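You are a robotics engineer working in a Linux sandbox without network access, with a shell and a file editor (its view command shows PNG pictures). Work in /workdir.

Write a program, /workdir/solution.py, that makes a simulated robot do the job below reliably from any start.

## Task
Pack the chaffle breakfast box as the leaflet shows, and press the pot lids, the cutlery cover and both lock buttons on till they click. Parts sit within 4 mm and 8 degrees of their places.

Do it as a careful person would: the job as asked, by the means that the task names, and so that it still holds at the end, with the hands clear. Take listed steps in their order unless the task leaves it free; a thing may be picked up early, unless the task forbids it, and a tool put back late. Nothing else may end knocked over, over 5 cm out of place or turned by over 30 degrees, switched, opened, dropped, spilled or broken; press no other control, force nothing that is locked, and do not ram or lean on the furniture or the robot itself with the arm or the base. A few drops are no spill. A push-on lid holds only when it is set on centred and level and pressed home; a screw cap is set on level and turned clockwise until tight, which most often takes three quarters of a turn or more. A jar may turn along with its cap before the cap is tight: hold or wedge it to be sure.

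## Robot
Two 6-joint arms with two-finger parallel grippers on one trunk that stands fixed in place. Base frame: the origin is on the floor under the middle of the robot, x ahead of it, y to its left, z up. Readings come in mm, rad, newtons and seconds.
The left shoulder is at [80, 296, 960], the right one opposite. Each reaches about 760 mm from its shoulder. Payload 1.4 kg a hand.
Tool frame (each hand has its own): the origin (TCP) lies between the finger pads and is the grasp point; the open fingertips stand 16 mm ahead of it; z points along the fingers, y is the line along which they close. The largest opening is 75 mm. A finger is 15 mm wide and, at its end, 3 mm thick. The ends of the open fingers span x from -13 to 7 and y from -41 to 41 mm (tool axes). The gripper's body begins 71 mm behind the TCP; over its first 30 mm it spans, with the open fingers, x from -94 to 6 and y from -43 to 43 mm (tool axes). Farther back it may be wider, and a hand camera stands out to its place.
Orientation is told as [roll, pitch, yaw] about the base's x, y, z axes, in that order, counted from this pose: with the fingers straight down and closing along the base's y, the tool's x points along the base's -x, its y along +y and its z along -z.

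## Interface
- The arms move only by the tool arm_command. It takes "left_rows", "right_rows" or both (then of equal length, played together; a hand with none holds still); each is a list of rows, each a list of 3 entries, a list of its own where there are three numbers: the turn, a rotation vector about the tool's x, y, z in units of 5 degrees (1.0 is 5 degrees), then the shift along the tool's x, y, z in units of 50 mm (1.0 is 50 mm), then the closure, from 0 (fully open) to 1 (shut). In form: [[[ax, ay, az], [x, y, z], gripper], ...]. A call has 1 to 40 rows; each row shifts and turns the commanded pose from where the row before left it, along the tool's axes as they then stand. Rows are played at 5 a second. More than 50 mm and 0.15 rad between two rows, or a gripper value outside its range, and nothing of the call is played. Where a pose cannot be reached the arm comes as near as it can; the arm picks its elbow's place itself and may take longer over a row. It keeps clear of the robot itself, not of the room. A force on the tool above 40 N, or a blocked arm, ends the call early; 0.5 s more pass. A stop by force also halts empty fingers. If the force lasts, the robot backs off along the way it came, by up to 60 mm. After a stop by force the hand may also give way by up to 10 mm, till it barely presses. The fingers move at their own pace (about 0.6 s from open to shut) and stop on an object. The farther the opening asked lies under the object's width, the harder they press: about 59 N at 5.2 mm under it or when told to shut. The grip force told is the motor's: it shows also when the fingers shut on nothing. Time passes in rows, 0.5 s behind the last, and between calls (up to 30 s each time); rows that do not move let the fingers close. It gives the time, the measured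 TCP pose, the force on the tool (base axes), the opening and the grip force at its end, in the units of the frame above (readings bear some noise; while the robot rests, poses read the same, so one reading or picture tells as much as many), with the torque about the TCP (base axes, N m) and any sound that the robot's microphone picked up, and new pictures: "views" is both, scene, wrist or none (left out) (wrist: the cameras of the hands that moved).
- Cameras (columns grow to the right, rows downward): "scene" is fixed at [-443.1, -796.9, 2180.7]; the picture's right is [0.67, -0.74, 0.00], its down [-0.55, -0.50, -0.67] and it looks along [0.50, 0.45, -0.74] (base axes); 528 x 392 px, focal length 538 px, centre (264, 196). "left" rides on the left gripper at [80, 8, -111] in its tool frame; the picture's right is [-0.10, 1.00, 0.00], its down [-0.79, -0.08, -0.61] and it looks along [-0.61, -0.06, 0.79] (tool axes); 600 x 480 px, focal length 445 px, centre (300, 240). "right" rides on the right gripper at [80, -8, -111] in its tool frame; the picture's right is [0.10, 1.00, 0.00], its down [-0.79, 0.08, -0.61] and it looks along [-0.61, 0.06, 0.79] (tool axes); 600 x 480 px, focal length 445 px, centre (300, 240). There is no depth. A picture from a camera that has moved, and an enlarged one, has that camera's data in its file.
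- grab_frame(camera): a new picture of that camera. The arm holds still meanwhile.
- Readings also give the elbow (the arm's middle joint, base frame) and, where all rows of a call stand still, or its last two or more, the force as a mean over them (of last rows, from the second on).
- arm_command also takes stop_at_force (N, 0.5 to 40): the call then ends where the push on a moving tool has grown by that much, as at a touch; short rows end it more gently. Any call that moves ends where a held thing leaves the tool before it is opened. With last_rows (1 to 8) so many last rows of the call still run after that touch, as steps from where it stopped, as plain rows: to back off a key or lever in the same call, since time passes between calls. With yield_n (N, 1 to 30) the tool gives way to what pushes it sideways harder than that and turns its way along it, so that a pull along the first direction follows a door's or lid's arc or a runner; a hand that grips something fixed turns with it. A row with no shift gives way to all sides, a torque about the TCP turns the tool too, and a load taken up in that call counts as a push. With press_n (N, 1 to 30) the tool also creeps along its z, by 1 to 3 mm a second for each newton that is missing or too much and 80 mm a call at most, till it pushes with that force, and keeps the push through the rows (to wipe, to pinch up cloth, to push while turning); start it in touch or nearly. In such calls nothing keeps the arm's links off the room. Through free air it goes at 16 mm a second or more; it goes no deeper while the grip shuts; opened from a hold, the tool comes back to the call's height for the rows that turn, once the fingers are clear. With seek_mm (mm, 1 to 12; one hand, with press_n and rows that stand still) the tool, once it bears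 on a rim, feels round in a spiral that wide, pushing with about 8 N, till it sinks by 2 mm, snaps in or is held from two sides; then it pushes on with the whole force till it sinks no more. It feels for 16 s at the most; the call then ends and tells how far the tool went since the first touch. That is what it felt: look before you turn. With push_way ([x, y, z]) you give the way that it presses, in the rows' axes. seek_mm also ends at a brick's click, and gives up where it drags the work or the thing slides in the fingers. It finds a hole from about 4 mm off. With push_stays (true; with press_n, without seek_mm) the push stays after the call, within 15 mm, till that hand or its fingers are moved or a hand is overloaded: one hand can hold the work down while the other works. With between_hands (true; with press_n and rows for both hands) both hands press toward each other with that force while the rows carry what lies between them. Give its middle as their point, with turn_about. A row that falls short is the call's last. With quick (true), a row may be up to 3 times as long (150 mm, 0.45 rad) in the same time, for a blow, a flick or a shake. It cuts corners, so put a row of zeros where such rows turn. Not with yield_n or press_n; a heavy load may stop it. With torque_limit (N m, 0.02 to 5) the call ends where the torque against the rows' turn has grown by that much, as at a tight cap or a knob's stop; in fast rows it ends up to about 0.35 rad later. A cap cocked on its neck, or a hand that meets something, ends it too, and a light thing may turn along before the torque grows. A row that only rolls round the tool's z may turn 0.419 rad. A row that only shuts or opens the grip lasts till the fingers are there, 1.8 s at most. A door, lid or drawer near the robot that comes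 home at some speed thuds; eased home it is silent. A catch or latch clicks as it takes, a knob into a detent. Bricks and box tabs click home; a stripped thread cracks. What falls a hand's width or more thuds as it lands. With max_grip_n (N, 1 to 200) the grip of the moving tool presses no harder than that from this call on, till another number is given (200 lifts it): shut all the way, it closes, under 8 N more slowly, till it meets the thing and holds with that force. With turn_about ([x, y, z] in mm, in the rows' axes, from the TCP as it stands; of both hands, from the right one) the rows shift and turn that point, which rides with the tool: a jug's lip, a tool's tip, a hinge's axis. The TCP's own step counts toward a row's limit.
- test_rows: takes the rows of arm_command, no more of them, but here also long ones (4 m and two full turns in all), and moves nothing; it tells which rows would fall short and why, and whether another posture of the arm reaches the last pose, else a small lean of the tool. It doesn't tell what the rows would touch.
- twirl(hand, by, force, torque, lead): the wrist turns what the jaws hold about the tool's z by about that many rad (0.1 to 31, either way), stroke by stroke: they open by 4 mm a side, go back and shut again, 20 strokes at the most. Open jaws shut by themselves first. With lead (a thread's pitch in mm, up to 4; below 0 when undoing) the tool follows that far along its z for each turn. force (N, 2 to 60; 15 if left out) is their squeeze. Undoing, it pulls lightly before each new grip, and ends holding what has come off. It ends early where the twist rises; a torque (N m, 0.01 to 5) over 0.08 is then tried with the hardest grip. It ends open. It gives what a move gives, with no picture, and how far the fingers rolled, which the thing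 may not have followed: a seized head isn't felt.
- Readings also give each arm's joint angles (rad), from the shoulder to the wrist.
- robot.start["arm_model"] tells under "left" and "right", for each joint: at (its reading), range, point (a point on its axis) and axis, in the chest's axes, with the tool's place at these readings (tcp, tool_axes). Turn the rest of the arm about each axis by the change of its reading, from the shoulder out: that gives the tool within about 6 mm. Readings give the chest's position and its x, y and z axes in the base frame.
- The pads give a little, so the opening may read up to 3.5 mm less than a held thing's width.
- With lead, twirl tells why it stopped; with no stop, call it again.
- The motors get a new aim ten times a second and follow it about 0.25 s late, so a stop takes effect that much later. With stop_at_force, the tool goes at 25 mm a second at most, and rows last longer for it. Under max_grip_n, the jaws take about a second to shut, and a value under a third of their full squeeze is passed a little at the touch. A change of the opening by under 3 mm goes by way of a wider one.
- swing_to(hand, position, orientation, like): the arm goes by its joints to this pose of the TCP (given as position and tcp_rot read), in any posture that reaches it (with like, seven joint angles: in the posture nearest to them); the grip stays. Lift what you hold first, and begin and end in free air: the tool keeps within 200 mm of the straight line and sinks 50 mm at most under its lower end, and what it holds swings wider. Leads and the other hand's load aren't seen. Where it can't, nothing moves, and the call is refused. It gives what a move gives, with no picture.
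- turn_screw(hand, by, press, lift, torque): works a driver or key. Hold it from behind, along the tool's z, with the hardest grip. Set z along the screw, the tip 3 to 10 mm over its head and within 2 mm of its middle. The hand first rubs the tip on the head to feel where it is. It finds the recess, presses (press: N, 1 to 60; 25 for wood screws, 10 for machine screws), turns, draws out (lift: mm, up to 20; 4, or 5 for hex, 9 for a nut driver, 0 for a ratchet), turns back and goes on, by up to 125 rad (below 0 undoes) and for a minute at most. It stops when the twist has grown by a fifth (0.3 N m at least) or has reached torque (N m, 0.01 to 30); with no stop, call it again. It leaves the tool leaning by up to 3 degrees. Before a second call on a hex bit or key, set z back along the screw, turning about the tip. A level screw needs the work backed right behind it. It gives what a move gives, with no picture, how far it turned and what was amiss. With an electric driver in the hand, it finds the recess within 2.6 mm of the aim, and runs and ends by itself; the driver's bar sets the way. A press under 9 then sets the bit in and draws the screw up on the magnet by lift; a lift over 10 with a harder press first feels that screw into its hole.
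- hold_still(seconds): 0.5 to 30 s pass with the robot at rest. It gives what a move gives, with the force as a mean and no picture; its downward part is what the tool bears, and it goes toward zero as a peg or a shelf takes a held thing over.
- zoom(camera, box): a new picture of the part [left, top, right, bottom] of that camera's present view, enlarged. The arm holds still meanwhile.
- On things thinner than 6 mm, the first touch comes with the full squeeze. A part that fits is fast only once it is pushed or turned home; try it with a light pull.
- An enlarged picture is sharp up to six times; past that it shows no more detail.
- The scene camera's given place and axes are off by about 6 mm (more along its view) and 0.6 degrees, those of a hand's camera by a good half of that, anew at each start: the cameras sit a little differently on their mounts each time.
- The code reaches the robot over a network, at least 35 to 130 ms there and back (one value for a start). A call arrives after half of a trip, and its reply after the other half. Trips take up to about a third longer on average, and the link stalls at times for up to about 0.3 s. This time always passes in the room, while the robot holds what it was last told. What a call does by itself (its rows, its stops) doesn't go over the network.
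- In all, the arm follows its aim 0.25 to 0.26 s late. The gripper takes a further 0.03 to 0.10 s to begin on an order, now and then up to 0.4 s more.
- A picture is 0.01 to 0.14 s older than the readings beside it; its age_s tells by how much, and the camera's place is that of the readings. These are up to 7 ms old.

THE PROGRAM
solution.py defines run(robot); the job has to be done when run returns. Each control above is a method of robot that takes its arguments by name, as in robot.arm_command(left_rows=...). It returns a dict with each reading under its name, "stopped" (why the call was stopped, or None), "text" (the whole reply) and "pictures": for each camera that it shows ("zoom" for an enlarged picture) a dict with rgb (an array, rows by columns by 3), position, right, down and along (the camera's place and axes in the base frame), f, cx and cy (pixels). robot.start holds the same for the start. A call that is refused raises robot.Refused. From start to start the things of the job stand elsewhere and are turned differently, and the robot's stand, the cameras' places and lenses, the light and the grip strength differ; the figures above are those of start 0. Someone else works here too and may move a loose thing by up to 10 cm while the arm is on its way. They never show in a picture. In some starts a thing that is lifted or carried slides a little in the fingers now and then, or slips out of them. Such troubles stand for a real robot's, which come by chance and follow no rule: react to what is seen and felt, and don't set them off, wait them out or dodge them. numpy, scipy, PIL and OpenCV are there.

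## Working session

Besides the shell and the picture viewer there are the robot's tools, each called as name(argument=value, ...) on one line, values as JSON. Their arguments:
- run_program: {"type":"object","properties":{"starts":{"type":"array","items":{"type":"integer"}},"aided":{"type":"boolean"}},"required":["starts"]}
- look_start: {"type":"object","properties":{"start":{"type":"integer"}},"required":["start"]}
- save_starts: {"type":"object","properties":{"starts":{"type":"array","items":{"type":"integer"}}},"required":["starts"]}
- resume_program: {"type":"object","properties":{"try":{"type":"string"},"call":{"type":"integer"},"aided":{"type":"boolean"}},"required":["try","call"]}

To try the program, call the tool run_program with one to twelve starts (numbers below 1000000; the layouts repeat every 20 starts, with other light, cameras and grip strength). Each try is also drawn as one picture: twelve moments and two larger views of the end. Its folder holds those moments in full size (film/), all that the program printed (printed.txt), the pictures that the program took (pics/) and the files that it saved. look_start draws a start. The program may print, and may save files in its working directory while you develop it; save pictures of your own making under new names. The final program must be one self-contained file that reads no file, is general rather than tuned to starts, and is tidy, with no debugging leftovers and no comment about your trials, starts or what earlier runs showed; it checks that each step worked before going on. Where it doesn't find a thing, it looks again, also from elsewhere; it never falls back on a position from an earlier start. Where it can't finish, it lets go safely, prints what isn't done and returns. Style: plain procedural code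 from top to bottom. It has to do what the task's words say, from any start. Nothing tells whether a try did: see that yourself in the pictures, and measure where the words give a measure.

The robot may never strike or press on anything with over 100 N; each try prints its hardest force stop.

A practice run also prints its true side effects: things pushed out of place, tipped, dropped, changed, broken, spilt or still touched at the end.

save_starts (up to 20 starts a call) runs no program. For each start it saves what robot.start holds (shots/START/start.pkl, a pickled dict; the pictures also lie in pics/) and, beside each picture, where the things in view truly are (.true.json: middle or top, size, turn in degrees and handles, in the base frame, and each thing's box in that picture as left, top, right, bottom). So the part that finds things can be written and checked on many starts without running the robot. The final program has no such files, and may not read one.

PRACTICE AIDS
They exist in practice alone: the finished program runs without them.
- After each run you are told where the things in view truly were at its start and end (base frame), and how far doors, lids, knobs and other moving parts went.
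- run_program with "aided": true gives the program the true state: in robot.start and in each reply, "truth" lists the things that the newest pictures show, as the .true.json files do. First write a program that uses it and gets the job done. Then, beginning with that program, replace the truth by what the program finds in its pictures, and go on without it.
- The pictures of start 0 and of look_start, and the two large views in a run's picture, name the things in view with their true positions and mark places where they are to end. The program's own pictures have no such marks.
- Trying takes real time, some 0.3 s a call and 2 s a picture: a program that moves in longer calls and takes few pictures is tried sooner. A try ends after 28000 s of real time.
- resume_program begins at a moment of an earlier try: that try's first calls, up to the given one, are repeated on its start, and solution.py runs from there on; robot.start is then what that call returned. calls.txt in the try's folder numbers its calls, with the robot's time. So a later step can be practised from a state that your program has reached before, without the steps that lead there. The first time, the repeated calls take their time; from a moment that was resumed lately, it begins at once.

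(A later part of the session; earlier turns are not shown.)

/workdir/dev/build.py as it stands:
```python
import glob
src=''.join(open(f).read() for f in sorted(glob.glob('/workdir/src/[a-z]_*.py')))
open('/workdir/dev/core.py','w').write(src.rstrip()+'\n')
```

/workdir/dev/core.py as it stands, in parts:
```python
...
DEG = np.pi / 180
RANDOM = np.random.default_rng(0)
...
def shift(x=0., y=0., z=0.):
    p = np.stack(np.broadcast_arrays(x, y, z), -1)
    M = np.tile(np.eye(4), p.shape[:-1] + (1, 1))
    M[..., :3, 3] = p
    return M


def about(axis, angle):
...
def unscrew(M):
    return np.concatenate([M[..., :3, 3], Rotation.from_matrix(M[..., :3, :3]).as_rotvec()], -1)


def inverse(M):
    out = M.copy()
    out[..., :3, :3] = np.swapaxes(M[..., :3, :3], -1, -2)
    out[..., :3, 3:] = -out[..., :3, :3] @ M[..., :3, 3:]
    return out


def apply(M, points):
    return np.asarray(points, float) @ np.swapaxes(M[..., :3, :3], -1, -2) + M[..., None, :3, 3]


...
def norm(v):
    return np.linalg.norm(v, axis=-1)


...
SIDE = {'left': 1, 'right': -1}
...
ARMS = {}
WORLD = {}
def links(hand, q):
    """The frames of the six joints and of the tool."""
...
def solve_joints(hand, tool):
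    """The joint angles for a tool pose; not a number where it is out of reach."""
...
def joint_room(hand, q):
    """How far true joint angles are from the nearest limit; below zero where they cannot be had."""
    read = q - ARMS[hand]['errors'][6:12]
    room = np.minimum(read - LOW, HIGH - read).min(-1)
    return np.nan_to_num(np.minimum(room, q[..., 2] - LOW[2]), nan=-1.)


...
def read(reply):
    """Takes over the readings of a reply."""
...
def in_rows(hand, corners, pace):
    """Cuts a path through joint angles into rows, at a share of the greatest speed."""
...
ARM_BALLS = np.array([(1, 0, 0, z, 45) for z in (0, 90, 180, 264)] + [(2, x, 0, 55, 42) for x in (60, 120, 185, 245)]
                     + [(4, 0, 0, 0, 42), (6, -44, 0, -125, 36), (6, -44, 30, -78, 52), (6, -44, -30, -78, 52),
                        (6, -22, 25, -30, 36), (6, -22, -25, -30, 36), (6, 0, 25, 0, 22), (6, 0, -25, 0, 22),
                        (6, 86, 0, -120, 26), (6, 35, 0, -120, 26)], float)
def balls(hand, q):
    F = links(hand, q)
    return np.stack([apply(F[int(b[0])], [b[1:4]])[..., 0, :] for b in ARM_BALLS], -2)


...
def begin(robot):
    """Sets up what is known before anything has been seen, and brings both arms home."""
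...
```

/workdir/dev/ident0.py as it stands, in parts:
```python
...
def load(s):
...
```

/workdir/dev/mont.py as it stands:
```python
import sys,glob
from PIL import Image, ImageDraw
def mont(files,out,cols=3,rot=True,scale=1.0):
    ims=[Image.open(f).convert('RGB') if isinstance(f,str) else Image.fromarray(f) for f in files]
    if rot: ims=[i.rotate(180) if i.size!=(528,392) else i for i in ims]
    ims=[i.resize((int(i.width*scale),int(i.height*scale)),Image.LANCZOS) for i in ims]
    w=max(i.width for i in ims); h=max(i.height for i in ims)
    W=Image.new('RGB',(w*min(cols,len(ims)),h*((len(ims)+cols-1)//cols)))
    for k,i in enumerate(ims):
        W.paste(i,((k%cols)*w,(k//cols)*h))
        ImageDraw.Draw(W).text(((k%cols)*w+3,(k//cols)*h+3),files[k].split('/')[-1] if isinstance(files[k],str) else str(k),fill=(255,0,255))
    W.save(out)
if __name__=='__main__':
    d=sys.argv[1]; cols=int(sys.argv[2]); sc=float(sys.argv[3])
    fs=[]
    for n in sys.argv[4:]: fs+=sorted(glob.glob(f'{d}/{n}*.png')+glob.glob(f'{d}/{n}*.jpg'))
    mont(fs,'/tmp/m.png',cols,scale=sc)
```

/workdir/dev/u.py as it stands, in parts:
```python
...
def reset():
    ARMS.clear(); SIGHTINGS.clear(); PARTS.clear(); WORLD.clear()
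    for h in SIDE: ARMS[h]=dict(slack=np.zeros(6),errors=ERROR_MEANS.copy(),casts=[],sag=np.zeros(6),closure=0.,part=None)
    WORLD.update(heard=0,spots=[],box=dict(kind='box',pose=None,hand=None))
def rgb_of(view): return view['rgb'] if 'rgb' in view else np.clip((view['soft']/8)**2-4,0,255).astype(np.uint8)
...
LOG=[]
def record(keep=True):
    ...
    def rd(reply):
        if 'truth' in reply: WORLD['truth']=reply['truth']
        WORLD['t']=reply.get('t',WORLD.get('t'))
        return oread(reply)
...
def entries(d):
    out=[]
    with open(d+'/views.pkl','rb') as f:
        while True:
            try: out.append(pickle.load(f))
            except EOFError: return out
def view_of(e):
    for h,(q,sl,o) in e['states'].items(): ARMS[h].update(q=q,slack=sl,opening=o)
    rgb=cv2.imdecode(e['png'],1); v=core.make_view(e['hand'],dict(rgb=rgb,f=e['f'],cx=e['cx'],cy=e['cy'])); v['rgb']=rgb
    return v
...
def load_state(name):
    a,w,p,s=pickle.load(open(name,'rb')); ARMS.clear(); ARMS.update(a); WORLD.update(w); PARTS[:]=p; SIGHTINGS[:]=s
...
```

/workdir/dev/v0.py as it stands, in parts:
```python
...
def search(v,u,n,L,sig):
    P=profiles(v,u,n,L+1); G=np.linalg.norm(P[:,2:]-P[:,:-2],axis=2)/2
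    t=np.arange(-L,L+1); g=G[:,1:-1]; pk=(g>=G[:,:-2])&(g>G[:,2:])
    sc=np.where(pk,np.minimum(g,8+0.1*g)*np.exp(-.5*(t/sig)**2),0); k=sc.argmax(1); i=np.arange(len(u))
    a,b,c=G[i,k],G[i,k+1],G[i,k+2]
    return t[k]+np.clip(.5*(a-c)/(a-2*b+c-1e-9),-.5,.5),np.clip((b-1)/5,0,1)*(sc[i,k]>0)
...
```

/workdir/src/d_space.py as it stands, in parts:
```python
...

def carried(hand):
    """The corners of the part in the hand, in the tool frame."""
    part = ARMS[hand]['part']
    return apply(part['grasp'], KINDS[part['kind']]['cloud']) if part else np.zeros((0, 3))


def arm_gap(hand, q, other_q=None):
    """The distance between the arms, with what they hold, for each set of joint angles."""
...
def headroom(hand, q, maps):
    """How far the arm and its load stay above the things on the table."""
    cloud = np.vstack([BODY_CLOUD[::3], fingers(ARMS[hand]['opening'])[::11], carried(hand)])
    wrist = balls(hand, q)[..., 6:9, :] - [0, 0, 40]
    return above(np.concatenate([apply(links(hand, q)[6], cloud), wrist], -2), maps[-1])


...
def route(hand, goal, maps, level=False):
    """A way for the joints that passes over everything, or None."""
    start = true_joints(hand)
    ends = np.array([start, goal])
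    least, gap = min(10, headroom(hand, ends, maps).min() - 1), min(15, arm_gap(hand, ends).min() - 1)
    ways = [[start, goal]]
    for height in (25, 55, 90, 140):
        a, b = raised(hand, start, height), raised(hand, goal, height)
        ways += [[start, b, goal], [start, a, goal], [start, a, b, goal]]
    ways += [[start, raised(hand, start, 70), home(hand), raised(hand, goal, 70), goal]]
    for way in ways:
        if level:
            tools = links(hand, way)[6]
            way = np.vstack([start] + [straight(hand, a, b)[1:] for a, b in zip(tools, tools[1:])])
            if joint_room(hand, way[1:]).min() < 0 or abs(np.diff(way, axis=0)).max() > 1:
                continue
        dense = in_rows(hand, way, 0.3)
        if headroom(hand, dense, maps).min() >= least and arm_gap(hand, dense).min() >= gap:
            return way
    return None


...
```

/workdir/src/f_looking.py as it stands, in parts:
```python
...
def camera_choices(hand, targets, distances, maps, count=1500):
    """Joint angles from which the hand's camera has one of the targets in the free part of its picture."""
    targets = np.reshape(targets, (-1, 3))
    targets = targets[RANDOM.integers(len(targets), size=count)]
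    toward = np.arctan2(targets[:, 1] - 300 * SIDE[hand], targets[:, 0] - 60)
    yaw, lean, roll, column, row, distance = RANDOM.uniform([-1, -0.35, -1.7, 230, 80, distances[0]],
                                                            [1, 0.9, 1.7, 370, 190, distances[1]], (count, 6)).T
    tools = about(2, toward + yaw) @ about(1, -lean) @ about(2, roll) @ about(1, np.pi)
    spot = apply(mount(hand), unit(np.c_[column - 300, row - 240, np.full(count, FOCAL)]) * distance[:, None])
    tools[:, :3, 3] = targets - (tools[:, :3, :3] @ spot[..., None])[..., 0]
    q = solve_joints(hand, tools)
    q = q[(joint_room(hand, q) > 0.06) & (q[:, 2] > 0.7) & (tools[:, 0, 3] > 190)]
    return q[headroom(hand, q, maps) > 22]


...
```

resume_program(try="009_start3", call=74, aided=true)

```text
start 3: the program crashed; ended at 186 s after 71 calls; force stops 0; side effects: none; picture: runs/010_start3/film.png
truly, at the start (base frame, mm): breakfast box middle [556.0, -47.0, 778.0], turned -89.0 degrees; long divider middle [636.0, 182.0, 775.0], turned -103.0 degrees; short divider middle [605.0, 190.0, 775.0], turned -103.0 degrees; short divider middle [574.0, 197.0, 775.0], turned -103.0 degrees; ice pack middle [790.0, 367.0, 766.0], turned 100.0 degrees; chaffle half middle [499.0, 343.0, 763.0], turned 91.0 degrees; chaffle half middle [364.0, 101.0, 763.0], turned 10.0 degrees; chaffle half middle [403.0, 443.0, 763.0], turned -21.0 degrees; chaffle half middle [361.0, 357.0, 769.0], turned 173.0 degrees; sausage link middle [343.0, 296.0, 750.0], turned -7.0 degrees; sausage link middle [545.0, 420.0, 750.0], turned 101.0 degrees; syrup pot middle [362.0, -127.0, 759.0], turned 49.0 degrees; cream cheese pot middle [370.0, 42.0, 759.0], turned 81.0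 degrees; breakfast box lid middle [598.0, -350.0, 748.0], turned -90.0 degrees; travel fork middle [398.0, -430.0, 744.0], turned -94.0 degrees; travel spoon middle [331.0, -376.0, 744.0], turned -92.0 degrees
truly, at the end (base frame, mm): breakfast box middle [556.0, -47.0, 778.0], turned -89.0 degrees; long divider middle [636.0, 182.0, 775.0], turned -103.0 degrees; short divider middle [605.0, 190.0, 775.0], turned -103.0 degrees; short divider middle [574.0, 197.0, 775.0], turned -103.0 degrees; ice pack middle [790.0, 367.0, 766.0], turned 100.0 degrees; chaffle half middle [499.0, 343.0, 763.0], turned 91.0 degrees; chaffle half middle [364.0, 101.0, 763.0], turned 10.0 degrees; chaffle half middle [403.0, 443.0, 763.0], turned -21.0 degrees; chaffle half middle [361.0, 357.0, 769.0], turned 173.0 degrees; sausage link middle [343.0, 296.0, 750.0], turned -7.0 degrees; sausage link middle [545.0, 420.0, 750.0], turned 101.0 degrees; syrup pot middle [362.0, -127.0, 759.0], turned 49.0 degrees; cream cheese pot middle [370.0, 42.0, 759.0], turned 81.0 degrees; breakfast box lid middle [598.0, -350.0, 748.0], turned -90.0 degrees; travel fork middle [398.0, -430.0, 744.0], turned -94.0 degrees; travel spoon middle [331.0, -376.0, 744.0], turned -92.0 degrees
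0, 166.0, 77.0], 'yaw': -89.0, 'tilt': 0, 'foot_top_z': [740.0, 817.0]}, 'long divider': {'name': 'long divider', 'centre': [636.0, 182.0, 775.0], 'size': [157.0, 3.0, 54.0], 'yaw': -103.0, 'tilt': 0, 'foot_top_z': [748.0, 802.0]}, 'short divider': {'name': 'short divider', 'centre': [574.0, 197.0, 775.0], 'size': [103.0, 3.0, 54.0], 'yaw': -103.0, 'tilt': 0, 'foot_top_z': [748.0, 802.0]}, 'ice pack': {'name': 'ice pack', 'centre': [790.0, 367.0, 766.0], 'size': [92.0, 24.0, 53.0], 'yaw': 100.0, 'tilt': 0, 'foot_top_z': [740.0, 793.0]}, 'chaffle half': {'name': 'chaffle half', 'centre': [361.0, 357.0, 769.0], 'size': [93.0, 13.0, 46.0], 'yaw': 173.0, 'tilt': 7, 'foot_top_z': [740.0, 798.0]}, 'sausage link': {'name': 'sausage link', 'centre': [545.0, 420.0, 750.0], 'size': [92.0, 20.0, 19.0], 'yaw': 101.0, 'tilt': 0, 'foot_top_z': [740.0, 759.0]}, 'syrup pot': {'name': 'syrup pot', 'centre': [362.0, -127.0, 759.0], 'size': [38.0, 38.0, 38.0], 'yaw': 49.0, 'tilt': 0, 'foot_top_z': [740.0, 778.0]}, 'cream cheese pot': {'name': 'cream cheese pot', 'centre': [370.0, 42.0, 759.0], 'size': [38.0, 38.0, 38.0], 'yaw': 81.0, 'tilt': 0, 'foot_top_z': [740.0, 778.0]}, 'breakfast box lid': {'name': 'breakfast box lid', 'centre': [598.0, -350.0, 748.0], 'size': [268.0, 166.0, 17.0], 'yaw': -90.0, 'tilt': 0, 'foot_top_z': [740.0, 757.0]}, 'travel fork': {'name': 'travel fork', 'centre': [398.0, -430.0, 744.0], 'size': [142.0, 18.0, 9.0], 'yaw': -94.0, 'tilt': 0, 'foot_top_z': [740.0, 749.0]}, 'pot lid': {'name': 'pot lid', 'centre': [388.0, -51.0, 745.0], 'size': [45.0, 45.0, 11.0], 'yaw': -171.0, 'tilt': 0, 'foot_top_z': [740.0, 751.0]}, 'travel spoon': {'name': 'travel spoon', 'centre': [331.0, -376.0, 744.0], 'size': [142.0, 18.0, 9.0], 'yaw': -92.0, 'tilt': 0, 'foot_top_z': [740.0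, 749.0]}}
Traceback (most recent call last):
  File "solution.py", line 28, in run
    if robot.start['t']>1: return closeups(robot)
                                  ~~~~~~~~^^^^^^^
  File "solution.py", line 21, in closeups
    v=look_from(h,q[np.argsort(sc)],maps); done.append(unit(c-v['pose'][:3,3]))
  File "/workdir/dev/core.py", line 937, in look_from
    raise Setback(f'the {hand} camera has no place to look from')
core.Setback: the left camera has no place to look from
```

```bash
cd /workdir/dev; python3 -c "
from u import *
reset(); load_state('../runs/009_start3/state.pkl')
E=entries('../runs/010_start3'); ims=[]
print([e['tag'] for e in E][-3:], len(E))
for e in E:
    if e['tag'].startswith('zoom'): im=rgb_of(view_of(e)); ims.append(im)
print(ims[0].shape)
mont(ims[4:20],'/tmp/m.png',4,scale=0.6)
mont(ims[20:],'/tmp/m2.png',4,scale=0.6)
"; tail -5 ../runs/010_start3/calls.txt
```

```text
['zoom chaffle half', 'close chaffle half', 'zoom chaffle half'] 38
(480, 600, 3)
141 182.9 s swing_to
142 183.8 s arm_command
143 184.6 s swing_to
144 185.4 s arm_command
145 186.2 s swing_toTraceback (most recent call last):
  File "<string>", line 10, in <module>
    mont(ims[20:],'/tmp/m2.png',4,scale=0.6)
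    ~~~~^^^^^^^^^^^^^^^^^^^^^^^^^^^^^^^^^^^^
  File "/workdir/dev/mont.py", line 7, in mont
    w=max(i.width for i in ims); h=max(i.height for i in ims)
ValueError: max() iterable argument is empty
```

View /tmp/m.png

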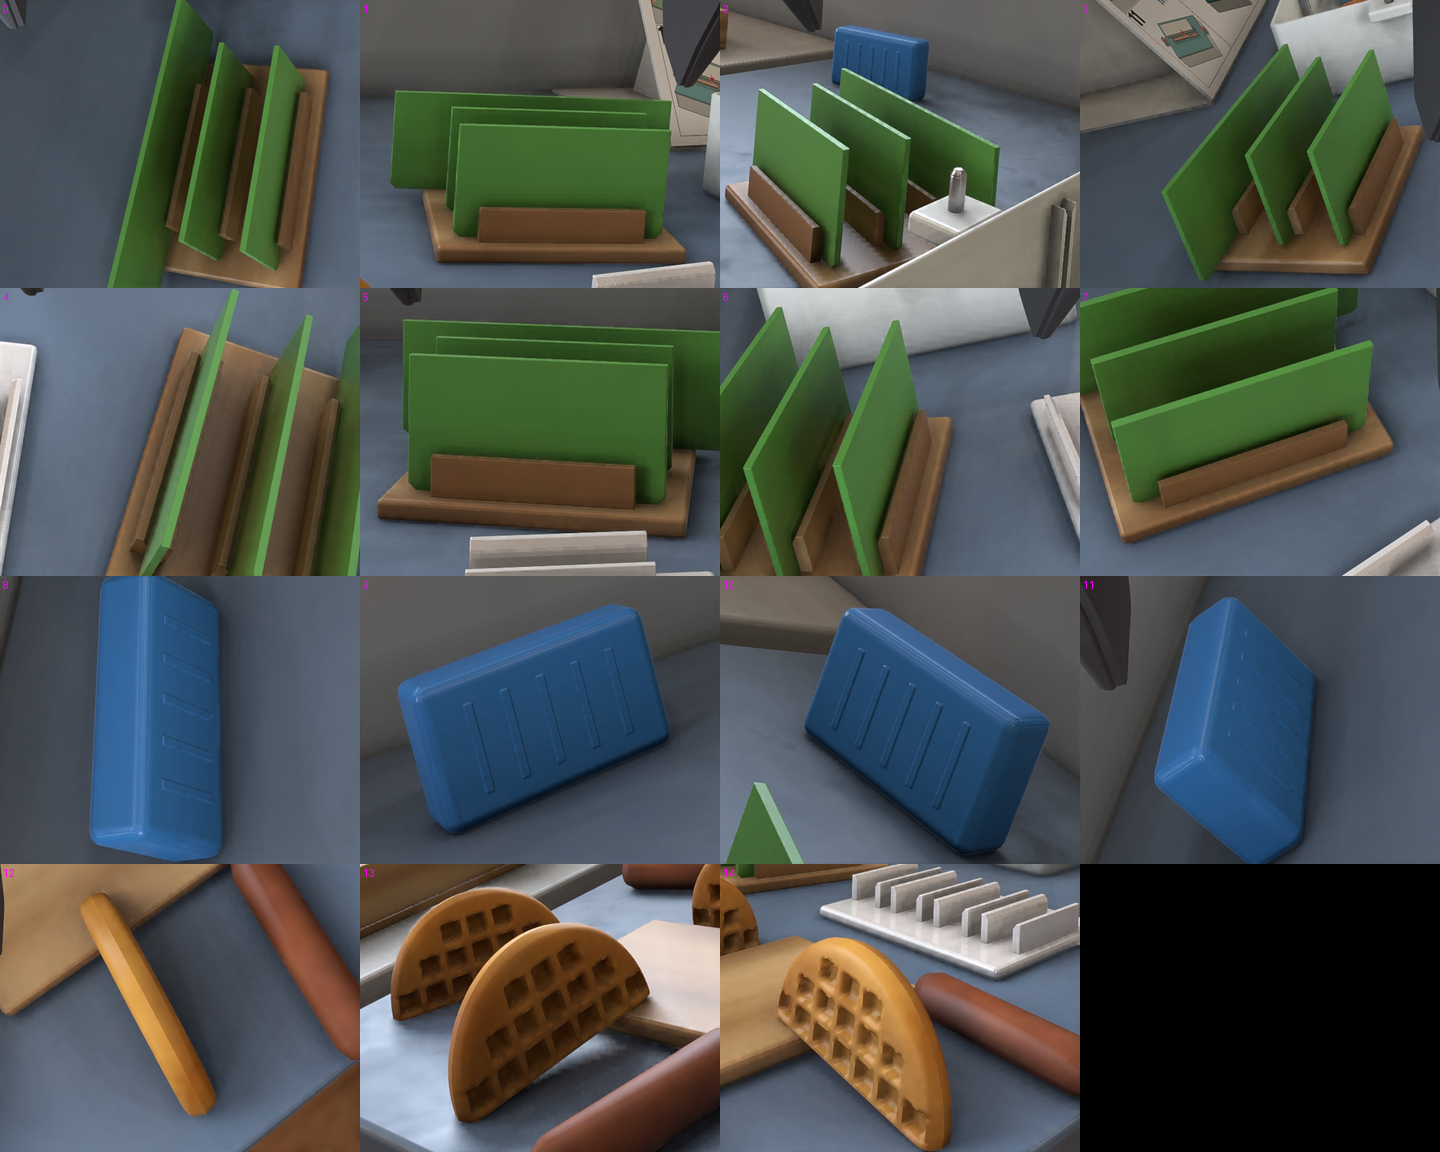

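```bash
cd /workdir/dev; python3 -c "
from u import *
reset(); load_state('../runs/009_start3/state.pkl')
E=entries('../runs/010_start3')
for e in E[-8::2]: q=e['states']['left'][0]; print(np.degrees(q), links('left',q)[6][:3,3], links('left',q)[4][:3,3])
"; tail -18 ../runs/010_start3/calls.txt; ls ../runs/010_start3 ../runs/010_start3/film
```

```text
[ -36.99   46.4    62.79   47.71   51.35 -109.41] [555.  583.4 912.6] [ 452.44  595.6  1050.17]
[  1.48  26.7   87.3   81.99  98.96 -24.35] [344.5 336.5 935.7] [ 426.35  290.55 1079.86]
[ 48.82   2.02 132.57  66.95 132.07 109.93] [237.4 219.8 879.6] [ 204.02  135.37 1025.71]
[-58.78  10.81 122.65  59.57  42.15 -96.56] [267.  460.3 880.8] [ 200.94  532.57 1022.24]
128 168.4 s arm_command
129 168.5 s grab_frame
130 168.6 s zoom
131 174.3 s arm_command
132 174.4 s grab_frame
133 174.6 s zoom
134 177.1 s arm_command
135 177.8 s swing_to
136 178.9 s arm_command
137 179.7 s swing_to
138 180.5 s arm_command
139 181.3 s swing_to
140 182.1 s arm_command
141 182.9 s swing_to
142 183.8 s arm_command
143 184.6 s swing_to
144 185.4 s arm_command
145 186.2 s swing_to
../runs/010_start3:
calls.txt
film
film.png
pics
printed.txt
solution.py
views.pkl

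../runs/010_start3/film:
00_0s.png
01_11s.png
02_32s.png
03_47s.png
04_61s.png
05_80s.png
06_91s.png
07_110s.png
08_123s.png
09_140s.png
10_174s.png
11_186s.png
```

View /workdir/runs/010_start3/film.png

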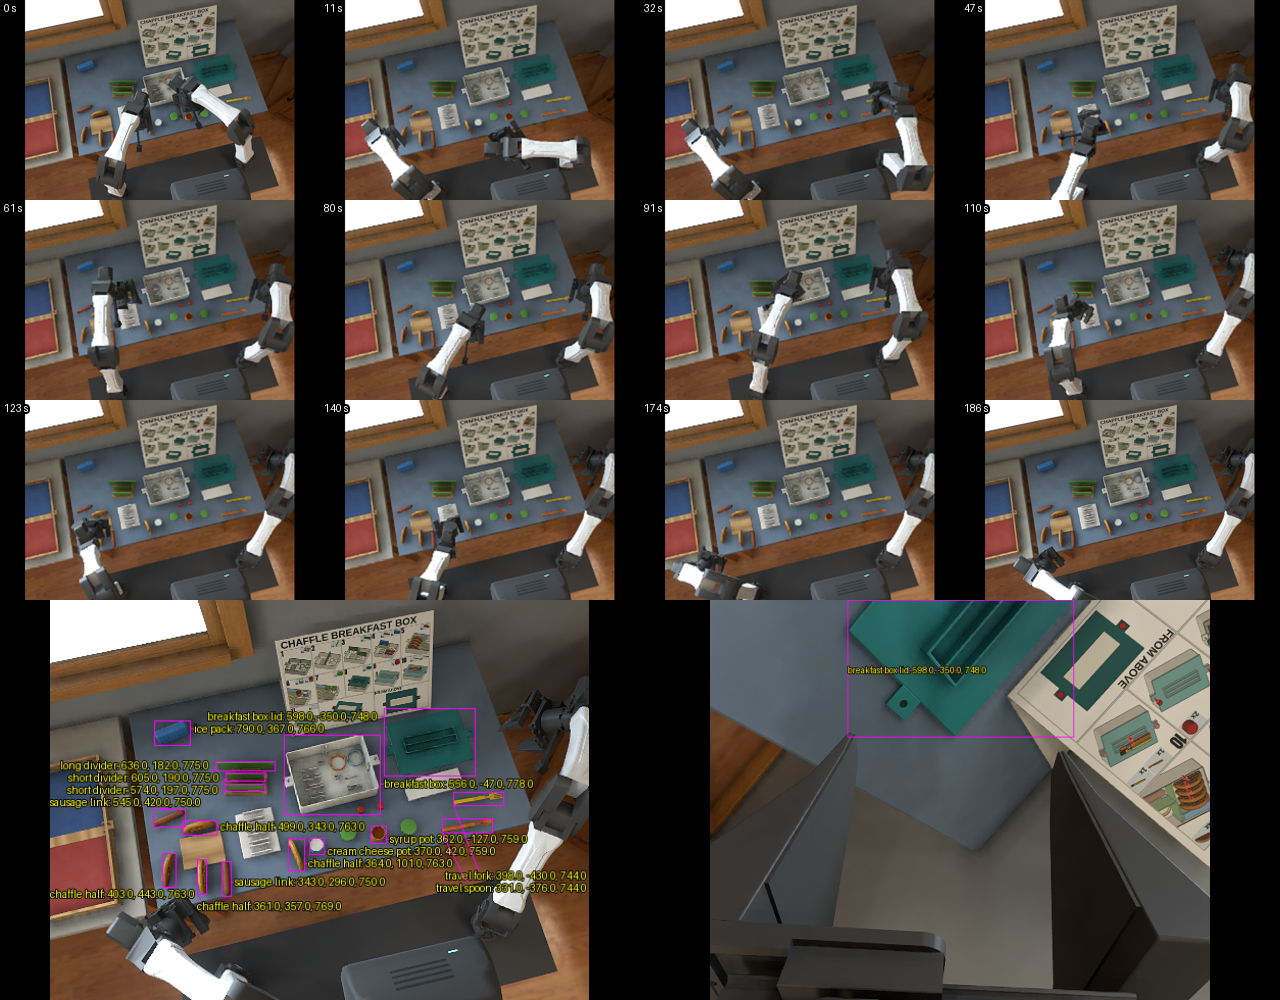

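```bash
cd /workdir; cp solution.py dev/drv_survey.py; cat > solution.py <<'E'
import sys; sys.path.insert(0,'/workdir/dev')
from u import *
import core
def run(robot):
    begin(robot); out=[]
    for k in range(170):
        h='left' if k%2 else 'right'; s=SIDE[h]
        while True:
            yaw,lean,roll,x,y,z=RANDOM.uniform([-1.2,-.5,-2,130,-60,750],[1.2,.9,2,300,560,1000])
            T=shift(x,y*s,z)@about(2,np.arctan2(y*s-300*s,x-60)+yaw)@about(1,-lean)@about(2,roll)@about(1,np.pi)
            q=solve_joints(h,T)
            if joint_room(h,q)>0.02: break
        mid=np.array([q[0],0.4,1.4,1.2,q[4],q[5]])
        path=np.vstack([np.linspace(ARMS[h]['aim'],mid,14),np.linspace(mid,q,28)[1:]])
        tools=links(h,path)[6]; steps=unscrew(inverse(tools[:-1])@tools[1:])
        rows=[[(v[3:]/(5*DEG)).round(6).tolist(),(v[:3]/50).round(6).tolist(),0.] for v in steps]
        try: t=robot.test_rows(**{h+'_rows':rows})['text']
        except robot.Refused as e: t='REF '+str(e)
        out.append((h,path,t))
    pickle.dump(out,open('probe.pkl','wb'))
E
```

```text
(no output)
```

run_program(starts=[3], aided=true)

```text
start 3: the program ran to its end; ended at 23 s after 174 calls; force stops 0; side effects: none; picture: runs/011_start3/film.png
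truly, at the start (base frame, mm): breakfast box middle [556.0, -47.0, 778.0], turned -89.0 degrees; long divider middle [636.0, 182.0, 775.0], turned -103.0 degrees; short divider middle [605.0, 190.0, 775.0], turned -103.0 degrees; short divider middle [574.0, 197.0, 775.0], turned -103.0 degrees; ice pack middle [790.0, 367.0, 766.0], turned 100.0 degrees; chaffle half middle [499.0, 343.0, 763.0], turned 91.0 degrees; chaffle half middle [364.0, 101.0, 763.0], turned 10.0 degrees; chaffle half middle [403.0, 443.0, 763.0], turned -21.0 degrees; chaffle half middle [361.0, 357.0, 769.0], turned 173.0 degrees; sausage link middle [343.0, 296.0, 750.0], turned -7.0 degrees; sausage link middle [545.0, 420.0, 750.0], turned 101.0 degrees; syrup pot middle [362.0, -127.0, 759.0], turned 49.0 degrees; cream cheese pot middle [370.0, 42.0, 759.0], turned 81.0 degrees; breakfast box lid middle [598.0, -350.0, 748.0], turned -90.0 degrees; travel fork middle [398.0, -430.0, 744.0], turned -94.0 degrees; travel spoon middle [331.0, -376.0, 744.0], turned -92.0 degrees
truly, at the end (base frame, mm): breakfast box middle [556.0, -47.0, 778.0], turned -89.0 degrees; long divider middle [636.0, 182.0, 775.0], turned -103.0 degrees; short divider middle [605.0, 190.0, 775.0], turned -103.0 degrees; short divider middle [574.0, 197.0, 775.0], turned -103.0 degrees; ice pack middle [790.0, 367.0, 766.0], turned 100.0 degrees; chaffle half middle [499.0, 343.0, 763.0], turned 91.0 degrees; chaffle half middle [364.0, 101.0, 763.0], turned 10.0 degrees; chaffle half middle [403.0, 443.0, 763.0], turned -21.0 degrees; chaffle half middle [361.0, 357.0, 769.0], turned 173.0 degrees; sausage link middle [343.0, 296.0, 750.0], turned -7.0 degrees; sausage link middle [545.0, 420.0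, 750.0], turned 101.0 degrees; syrup pot middle [362.0, -127.0, 759.0], turned 49.0 degrees; cream cheese pot middle [370.0, 42.0, 759.0], turned 81.0 degrees; breakfast box lid middle [598.0, -350.0, 748.0], turned -90.0 degrees; travel fork middle [398.0, -430.0, 744.0], turned -94.0 degrees; travel spoon middle [331.0, -376.0, 744.0], turned -92.0 degrees
```

```bash
cd /workdir/dev; python3 -c "
from u import *
import glob
o=pickle.load(open(sorted(glob.glob('../runs/*/probe.pkl'))[-1],'rb'))
n=0
for h,p,t in o[:40]: print(h,links(h,p[-1])[6][:3,3].round(),t[:330])
"
```

```text
right [ 133. -444.  978.] every row is in reach
left [289. 446. 751.] every row is in reach
right [ 160. -475.  885.] every row is in reach
left [151. 356. 912.] left hand would fall short: row 36, 37, 38, 39, 40 (row 36: the arm would meet the robot's body; short by 11.0 mm and 0.0 rad; no clear posture reaches the last pose from here)
right [ 253. -266.  828.] every row is in reach
left [281.  81. 906.] every row is in reach
right [ 171. -483.  765.] right hand would fall short: row 37, 38, 39, 40 (row 37: the arm would meet the robot's body; short by 11.0 mm and 0.0 rad; no clear posture reaches the last pose from here; it does with the tool turned by [-0.349, 0.367, -0.14] rad about the base axes)
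left [265.  83. 763.] every row is in reach
right [ 229. -125.  918.] every row is in reach
left [202. 325. 999.] left hand would fall short: row 40 (row 40: the arm would meet the robot's body; short by 7.0 mm and 0.017 rad; no clear posture reaches the last pose from here; it does with the tool turned by [-0.175, 0.0, -0.192] rad about the base axes)
right [ 215. -268.  946.] every row is in reach
left [288.  11. 932.] every row is in reach
right [ 277. -548.  989.] every row is in reach
left [270. 238. 808.] every row is in reach
right [ 222. -215.  983.] every row is in reach
left [135. 386. 754.] left hand would fall short: row 33, 34, 35, 36, 37, 38, 39, 40 (row 33: the arm would meet the robot's body; short by 11.0 mm and 0.0 rad; no clear posture reaches the last pose from here)
right [ 226. -100.  810.] right hand would fall short: row 36, 37, 38, 39, 40 (row 36: the arm would meet the robot's body; short by 3.0 mm and 0.0 rad; no clear posture reaches the last pose from here; it does with the tool turned by [-0.367, 0.367, -0.017] rad about the base axes)
left [179. 303. 889.] every row is in reach
right [ 200. -447.  907.] every row is in reach
left [231. 466. 786.] every row is in reach
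right [ 270. -198.  957.] every row is in reach
left [140. 176. 857.] left hand would fall short: row 40 (row 40: the arm would meet the robot's body; short by 13.0 mm and 0.017 rad; no clear posture reaches the last pose from here; it does with the tool turned by [-0.175, 0.192, 0.052] rad about the base axes)
right [ 183. -107.  966.] every row is in reach
left [299. 136. 796.] every row is in reach
right [ 293. -514.  937.] every row is in reach
left [244. 383. 792.] every row is in reach
right [228. -60. 882.] every row is in reach
left [162. 357. 799.] left hand would fall short: row 37, 38, 39, 40 (row 37: the arm would meet the robot's body; short by 12.0 mm and 0.0 rad; no clear posture reaches the last pose from here)
right [ 142. -250.  936.] right hand would fall short: row 36, 37, 38, 39, 40 (row 36: the arm would meet the robot's body; short by 5.0 mm and 0.0 rad; no clear posture reaches the last pose from here)
left [238. 248. 791.] every row is in reach
right [ 208. -255.  947.] every row is in reach
left [212. 444. 901.] left hand would fall short: row 40 (row 40: the arm would meet the robot's body; short by 9.0 mm and 0.0 rad; no clear posture reaches the last pose from here; it does with the tool turned by [-0.07, -0.244, -0.07] rad about the base axes)
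right [ 272. -177.  831.] every row is in reach
left [202. 484. 772.] left hand would fall short: row 40 (row 40: the arm would meet the robot's body; short by 4.0 mm and 0.0 rad; no clear posture reaches the last pose from here; it does with the tool turned by [-0.227, 0.052, 0.105] rad about the base axes)
right [ 149. -192.  750.] right hand would fall short: row 32, 33, 34, 35, 36, 37, 38, 39, 40 (row 32: the arm would meet the robot's body; short by 8.0 mm and 0.0 rad; no clear posture reaches the last pose from here)
left [250. 449. 995.] every row is in reach
right [ 143. -235.  857.] right hand would fall short: row 36, 37, 38, 39, 40 (row 36: the arm would meet the robot's body; short by 11.0 mm and 0.017 rad; no clear posture reaches the last pose from here)
left [289. 364. 956.] every row is in reach
right [ 251. -293.  956.] every row is in reach
left [190.  46. 848.] left hand would fall short: row 37, 38, 39, 40 (row 37: the arm would meet the robot's body; short by 7.0 mm and 0.017 rad; no clear posture reaches the last pose from here)
```

```bash
cd /workdir/dev; cat > t6.py <<'E'
from u import *
import glob,re
o=pickle.load(open('../runs/011_start3/probe.pkl','rb'))
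good=[];bad=[]
for h,p,t in o:
    m=re.search(r'row (\d+): the arm would meet',t)
    if 'every row' in t: good+=[(h,q) for q in p[25:]]
    elif m: k=int(m.group(1)); bad.append((h,p[k])); good+=[(h,q) for q in p[20:k]]
    else: print(t)
def feats(L,x0,z0):
    out=[]
    for h,q in L:
        B=balls(h,q); H=B[8:]; r=ARM_BALLS[8:,4]
        plate=(norm(np.maximum(H[:,[0,2]]-[x0,z0],0))-r).min()
        col=(np.hypot(norm(H[:,:2]-[60,300*SIDE[h]]),np.maximum(H[:,2]-960,0))-r).min()
        F=links(h,q)[1]; L_=apply(inverse(F),H); up=(np.hypot(norm(L_[:,:2]),np.maximum(L_[:,2]-264,0)+np.maximum(-L_[:,2],0))-r).min()
        out.append((plate,col,up))
    return np.array(out)
for x0,z0 in((150,890),(170,890),(130,890)):
    G=feats(good,x0,z0); Bd=feats(bad,x0,z0); print(x0,z0,len(G),len(Bd),np.percentile(G,[0,1,3],axis=0))
    if x0==150:
        for f,(h,q) in zip(Bd,bad): print(f.round(),links(h,q)[6][:3,3].round(),np.degrees(q).round())
E
python3 t6.py
```

```text
150 890 2700 46 [[-52.    42.43  29.57]
 [-39.28  68.96  49.56]
 [-22.    85.64  66.08]]
[33. 52. 36.] [188. 363. 946.] [ -10.  -42.  139.   77.   89. -115.]
[ -5. 107. 131.] [ 197. -500.  779.] [-33.  20. 142.  13. 128.  15.]
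[98. 33. 22.] [202. 325. 999.] [-24. -65. 140.  60.  73. -16.]
[-46. 148. 144.] [161. 483. 792.] [-75.   6. 147.  24.  60. -63.]
[-19. 208. 194.] [240. -74. 831.] [ 62.  11. 129.  34.  93. -74.]
[-33.  58.  41.] [140. 176. 857.] [ 30. -13. 149.  60.  80. 116.]
[-4. 69. 68.] [196. 367. 819.] [-16. -11. 153.  33. 108.  37.]
[54. 47. 35.] [ 146. -219.  974.] [ 84. -52. 138.  80. 103. -66.]
[-1. 50. 32.] [212. 444. 901.] [-79. -15. 147.  35.  43.  -4.]
[-21. 153. 158.] [202. 484. 772.] [-38.  12. 148.  14. 124.  77.]
[-11. 113. 105.] [ 210. -121.  795.] [ 49.  12. 137.  25.  91.   8.]
[-4. 91. 59.] [ 178. -208.  868.] [ 38.   6. 131.  60.  94.  15.]
[-14. 163. 144.] [205.  26. 860.] [ 52. -10. 156.   1.  86. 109.]
[ 1. 97. 84.] [ 178. -408.  842.] [-34. -16. 151.  40.  87. -45.]
[ 65. 277. 198.] [ 71.  81. 988.] [102.  23.  80.  69. 132.  36.]
[-15. 278. 233.] [190.  57. 868.] [ 68.  26.  98.  46.  77. -39.]
[-15.  75.  55.] [182. 206. 866.] [ 23. -13. 143.  61.  92. 102.]
[-19.  66.  54.] [169. 301. 889.] [-15. -18. 143.  65.  92.  51.]
[-7. 84. 77.] [218. 227. 822.] [ 17. -27. 163.  26.  96.  71.]
[-25. 136. 143.] [238.  61. 812.] [ 55.   4. 147.  -3.  94.   2.]
[30. 56. 40.] [ 209. -301.  934.] [-14. -58. 149.  61.  64. -78.]
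[ -9. 183. 172.] [242. -39. 802.] [ 66.  22. 125.  21. 108. -15.]
[38. 51. 30.] [ 204. -338.  932.] [-12. -34. 139.  59.  97.  15.]
[-12.  50.  30.] [164. 119. 900.] [ 57. -34. 150.  33.  84.  -9.]
[-15. 216. 199.] [206.  39. 851.] [ 68.   8. 127.  36.  89. -74.]
[-19.  78.  61.] [ 158. -106.  867.] [ 30.   0. 144.  32.  47.  12.]
[ -3. 108. 108.] [170. 394. 821.] [-49.   5. 142.  47.  71. -54.]
[19. 48. 33.] [ 191. -430.  935.] [-64. -35. 142.  49.  70.   8.]
[-52.  97. 103.] [147. 499. 827.] [-97.  17. 137.  35.  41. -33.]
[-29. 264. 192.] [140.  39. 868.] [ 81.  31.  92.  60.  92. -32.]
[ -1. 193. 172.] [179.  95. 849.] [ 57.  24. 111.  68. 101.  78.]
[  6. 148. 128.] [200.  63. 861.] [ 49.   8. 126.  37.  68. -17.]
[-24. 151. 134.] [ 142. -100.  877.] [ 83.  -6. 136.  46.  98. -47.]
[-22. 226. 194.] [175.  50. 881.] [ 83.  20. 107.  37. 117.   8.]
[-22.  46.  26.] [160. 382. 874.] [-59. -30. 151.  60.  90.  84.]
[-22.  38.  25.] [ 142. -405.  892.] [-82. -23. 146.  58.  57. -37.]
[ -3. 100.  93.] [ 186. -372.  860.] [-15.   3. 136.  61.  89. -60.]
[-11.  97. 112.] [297. 334. 811.] [-28.   3. 150.  10.  57. -18.]
[55. 57. 45.] [ 158. -372.  977.] [-27. -61. 139.  76. 111.  86.]
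[52. 42. 23.] [134. 289. 964.] [ -4. -35. 133.  84.  90.  21.]
[ -1. 278. 234.] [174.  26. 866.] [ 62.  21. 107.  47.  85.  56.]
[-10. 266. 240.] [239. -29. 819.] [  66.   22.  119.   31.   87. -109.]
[  7. 156. 156.] [277. 163. 786.] [ 46.   8. 151.   9.  97. -85.]
[-9. 83. 85.] [218. 231. 807.] [  6.  -4. 153.  37.  87. 100.]
[-25.  61.  61.] [161. 294. 866.] [ 15. -14. 146.  59.  87. -40.]
[ -5. 123. 127.] [189. 450. 798.] [-26.  18. 138.  44. 103. -92.]
170 890 2700 46 [[-52.    42.43  29.57]
 [-43.8   68.96  49.56]
 [-27.02  85.64  66.08]]
130 890 2700 46 [[-52.    42.43  29.57]
 [-36.    68.96  49.56]
 [-21.48  85.64  66.08]]
```

```bash
cd /workdir; python3 - <<'E'
p='src/d_space.py'; s=open(p).read()
s=s.replace('''def carried(hand):''','''def body_gap(hand, q):
    """How far the hand is from where it would meet its own upper arm, the arms' plate or the trunk."""
    centres = balls(hand, q)[..., 8:, :]
    along = apply(inverse(links(hand, q)[1]), centres)
    gaps = [norm(along - np.clip(along, 0, [0, 0, 264])) - 50,
            norm(np.maximum(centres[..., ::2] - [150, 890], 0)) - 8,
            norm(np.maximum(abs(centres[..., :2]) - [90, 130], 0))]
    return (np.min(gaps, 0) - ARM_BALLS[8:, 4]).min(-1)


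def carried(hand):''')
s=s.replace('''    least, gap = min(10, headroom(hand, ends, maps).min() - 1), min(15, arm_gap(hand, ends).min() - 1)
''','''
    def gaps(q):
        return np.array([headroom(hand, q, maps).min(), arm_gap(hand, q).min(), body_gap(hand, q).min()])
    least = np.minimum([10, 15, 0], gaps(np.array([start, goal])) - 1)
''').replace("    ends = np.array([start, goal])\n","")
s=s.replace('''        dense = in_rows(hand, way, 0.3)
        if headroom(hand, dense, maps).min() >= least and arm_gap(hand, dense).min() >= gap:
''','''        if (gaps(in_rows(hand, way, 0.3)) >= least).all():
''')
open(p,'w').write(s)
p='src/f_looking.py'; s=open(p).read()
s=s.replace("return q[headroom(hand, q, maps) > 22]","return q[(headroom(hand, q, maps) > 22) & (body_gap(hand, q) > 5)]")
open(p,'w').write(s)
p='dev/u.py'; s=open(p).read()
s=s.replace("        WORLD['t']=reply","        if reply.get('stopped') or 'reach' in reply.get('text','')[:3000] and reply.get('t'): log('STOP',reply['text'][:400])\n        WORLD['t']=reply")
s=s.replace("LOG=[]","LOG=[]\ndef log(*a):\n    with open('log.txt','a') as f: print('%6.1f #%d'%(WORLD.get('t') or 0,len(LOG)),*a,file=f)")
open(p,'w').write(s)
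E
python3 dev/build.py; cp dev/drv_survey.py solution.py
python3 - <<'E'
p='/workdir/solution.py'; s=open(p).read()
s=s.replace("    print(T)\n","""    for n in ('breakfast box','long divider','short divider','ice pack','chaffle half'): del T[n]
    reset_=None
    T['cover']=dict(centre=[470,-310,745],size=[170,50,10]); T['button']=dict(centre=[443,-125,747],size=[70,20,14])
    T['ring']=dict(centre=[594,-100,760],size=[90,20,14]); T['rack']=dict(centre=[440,190,750],size=[140,20,14])
    T['lidtab']=dict(centre=[598,-473,745],size=[50,20,14]); T['pin']=dict(centre=[556,-170,800],size=[50,20,14])
""")
open(p,'w').write(s)
E
```

```text
(no output)
```

resume_program(try="009_start3", call=74, aided=true)

```text
start 3: the program ran to its end; ended at 328 s after 159 calls; force stops 0; side effects: none; picture: runs/012_start3/film.png
truly, at the start (base frame, mm): breakfast box middle [556.0, -47.0, 778.0], turned -89.0 degrees; long divider middle [636.0, 182.0, 775.0], turned -103.0 degrees; short divider middle [605.0, 190.0, 775.0], turned -103.0 degrees; short divider middle [574.0, 197.0, 775.0], turned -103.0 degrees; ice pack middle [790.0, 367.0, 766.0], turned 100.0 degrees; chaffle half middle [499.0, 343.0, 763.0], turned 91.0 degrees; chaffle half middle [364.0, 101.0, 763.0], turned 10.0 degrees; chaffle half middle [403.0, 443.0, 763.0], turned -21.0 degrees; chaffle half middle [361.0, 357.0, 769.0], turned 173.0 degrees; sausage link middle [343.0, 296.0, 750.0], turned -7.0 degrees; sausage link middle [545.0, 420.0, 750.0], turned 101.0 degrees; syrup pot middle [362.0, -127.0, 759.0], turned 49.0 degrees; cream cheese pot middle [370.0, 42.0, 759.0], turned 81.0 degrees; breakfast box lid middle [598.0, -350.0, 748.0], turned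 -90.0 degrees; travel fork middle [398.0, -430.0, 744.0], turned -94.0 degrees; travel spoon middle [331.0, -376.0, 744.0], turned -92.0 degrees
truly, at the end (base frame, mm): breakfast box middle [556.0, -47.0, 778.0], turned -89.0 degrees; long divider middle [636.0, 182.0, 775.0], turned -103.0 degrees; short divider middle [605.0, 190.0, 775.0], turned -103.0 degrees; short divider middle [574.0, 197.0, 775.0], turned -103.0 degrees; ice pack middle [790.0, 367.0, 766.0], turned 100.0 degrees; chaffle half middle [499.0, 343.0, 763.0], turned 91.0 degrees; chaffle half middle [364.0, 101.0, 763.0], turned 10.0 degrees; chaffle half middle [403.0, 443.0, 763.0], turned -21.0 degrees; chaffle half middle [361.0, 357.0, 769.0], turned 173.0 degrees; sausage link middle [343.0, 296.0, 750.0], turned -7.0 degrees; sausage link middle [545.0, 420.0, 750.0], turned 101.0 degrees; syrup pot middle [362.0, -127.0, 759.0], turned 49.0 degrees; cream cheese pot middle [370.0, 42.0, 759.0], turned 81.0 degrees; breakfast box lid middle [598.0, -350.0, 748.0], turned -90.0 degrees; travel fork middle [398.0, -430.0, 744.0], turned -94.0 degrees; travel spoon middle [331.0, -376.0, 744.0], turned -92.0 degrees
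```

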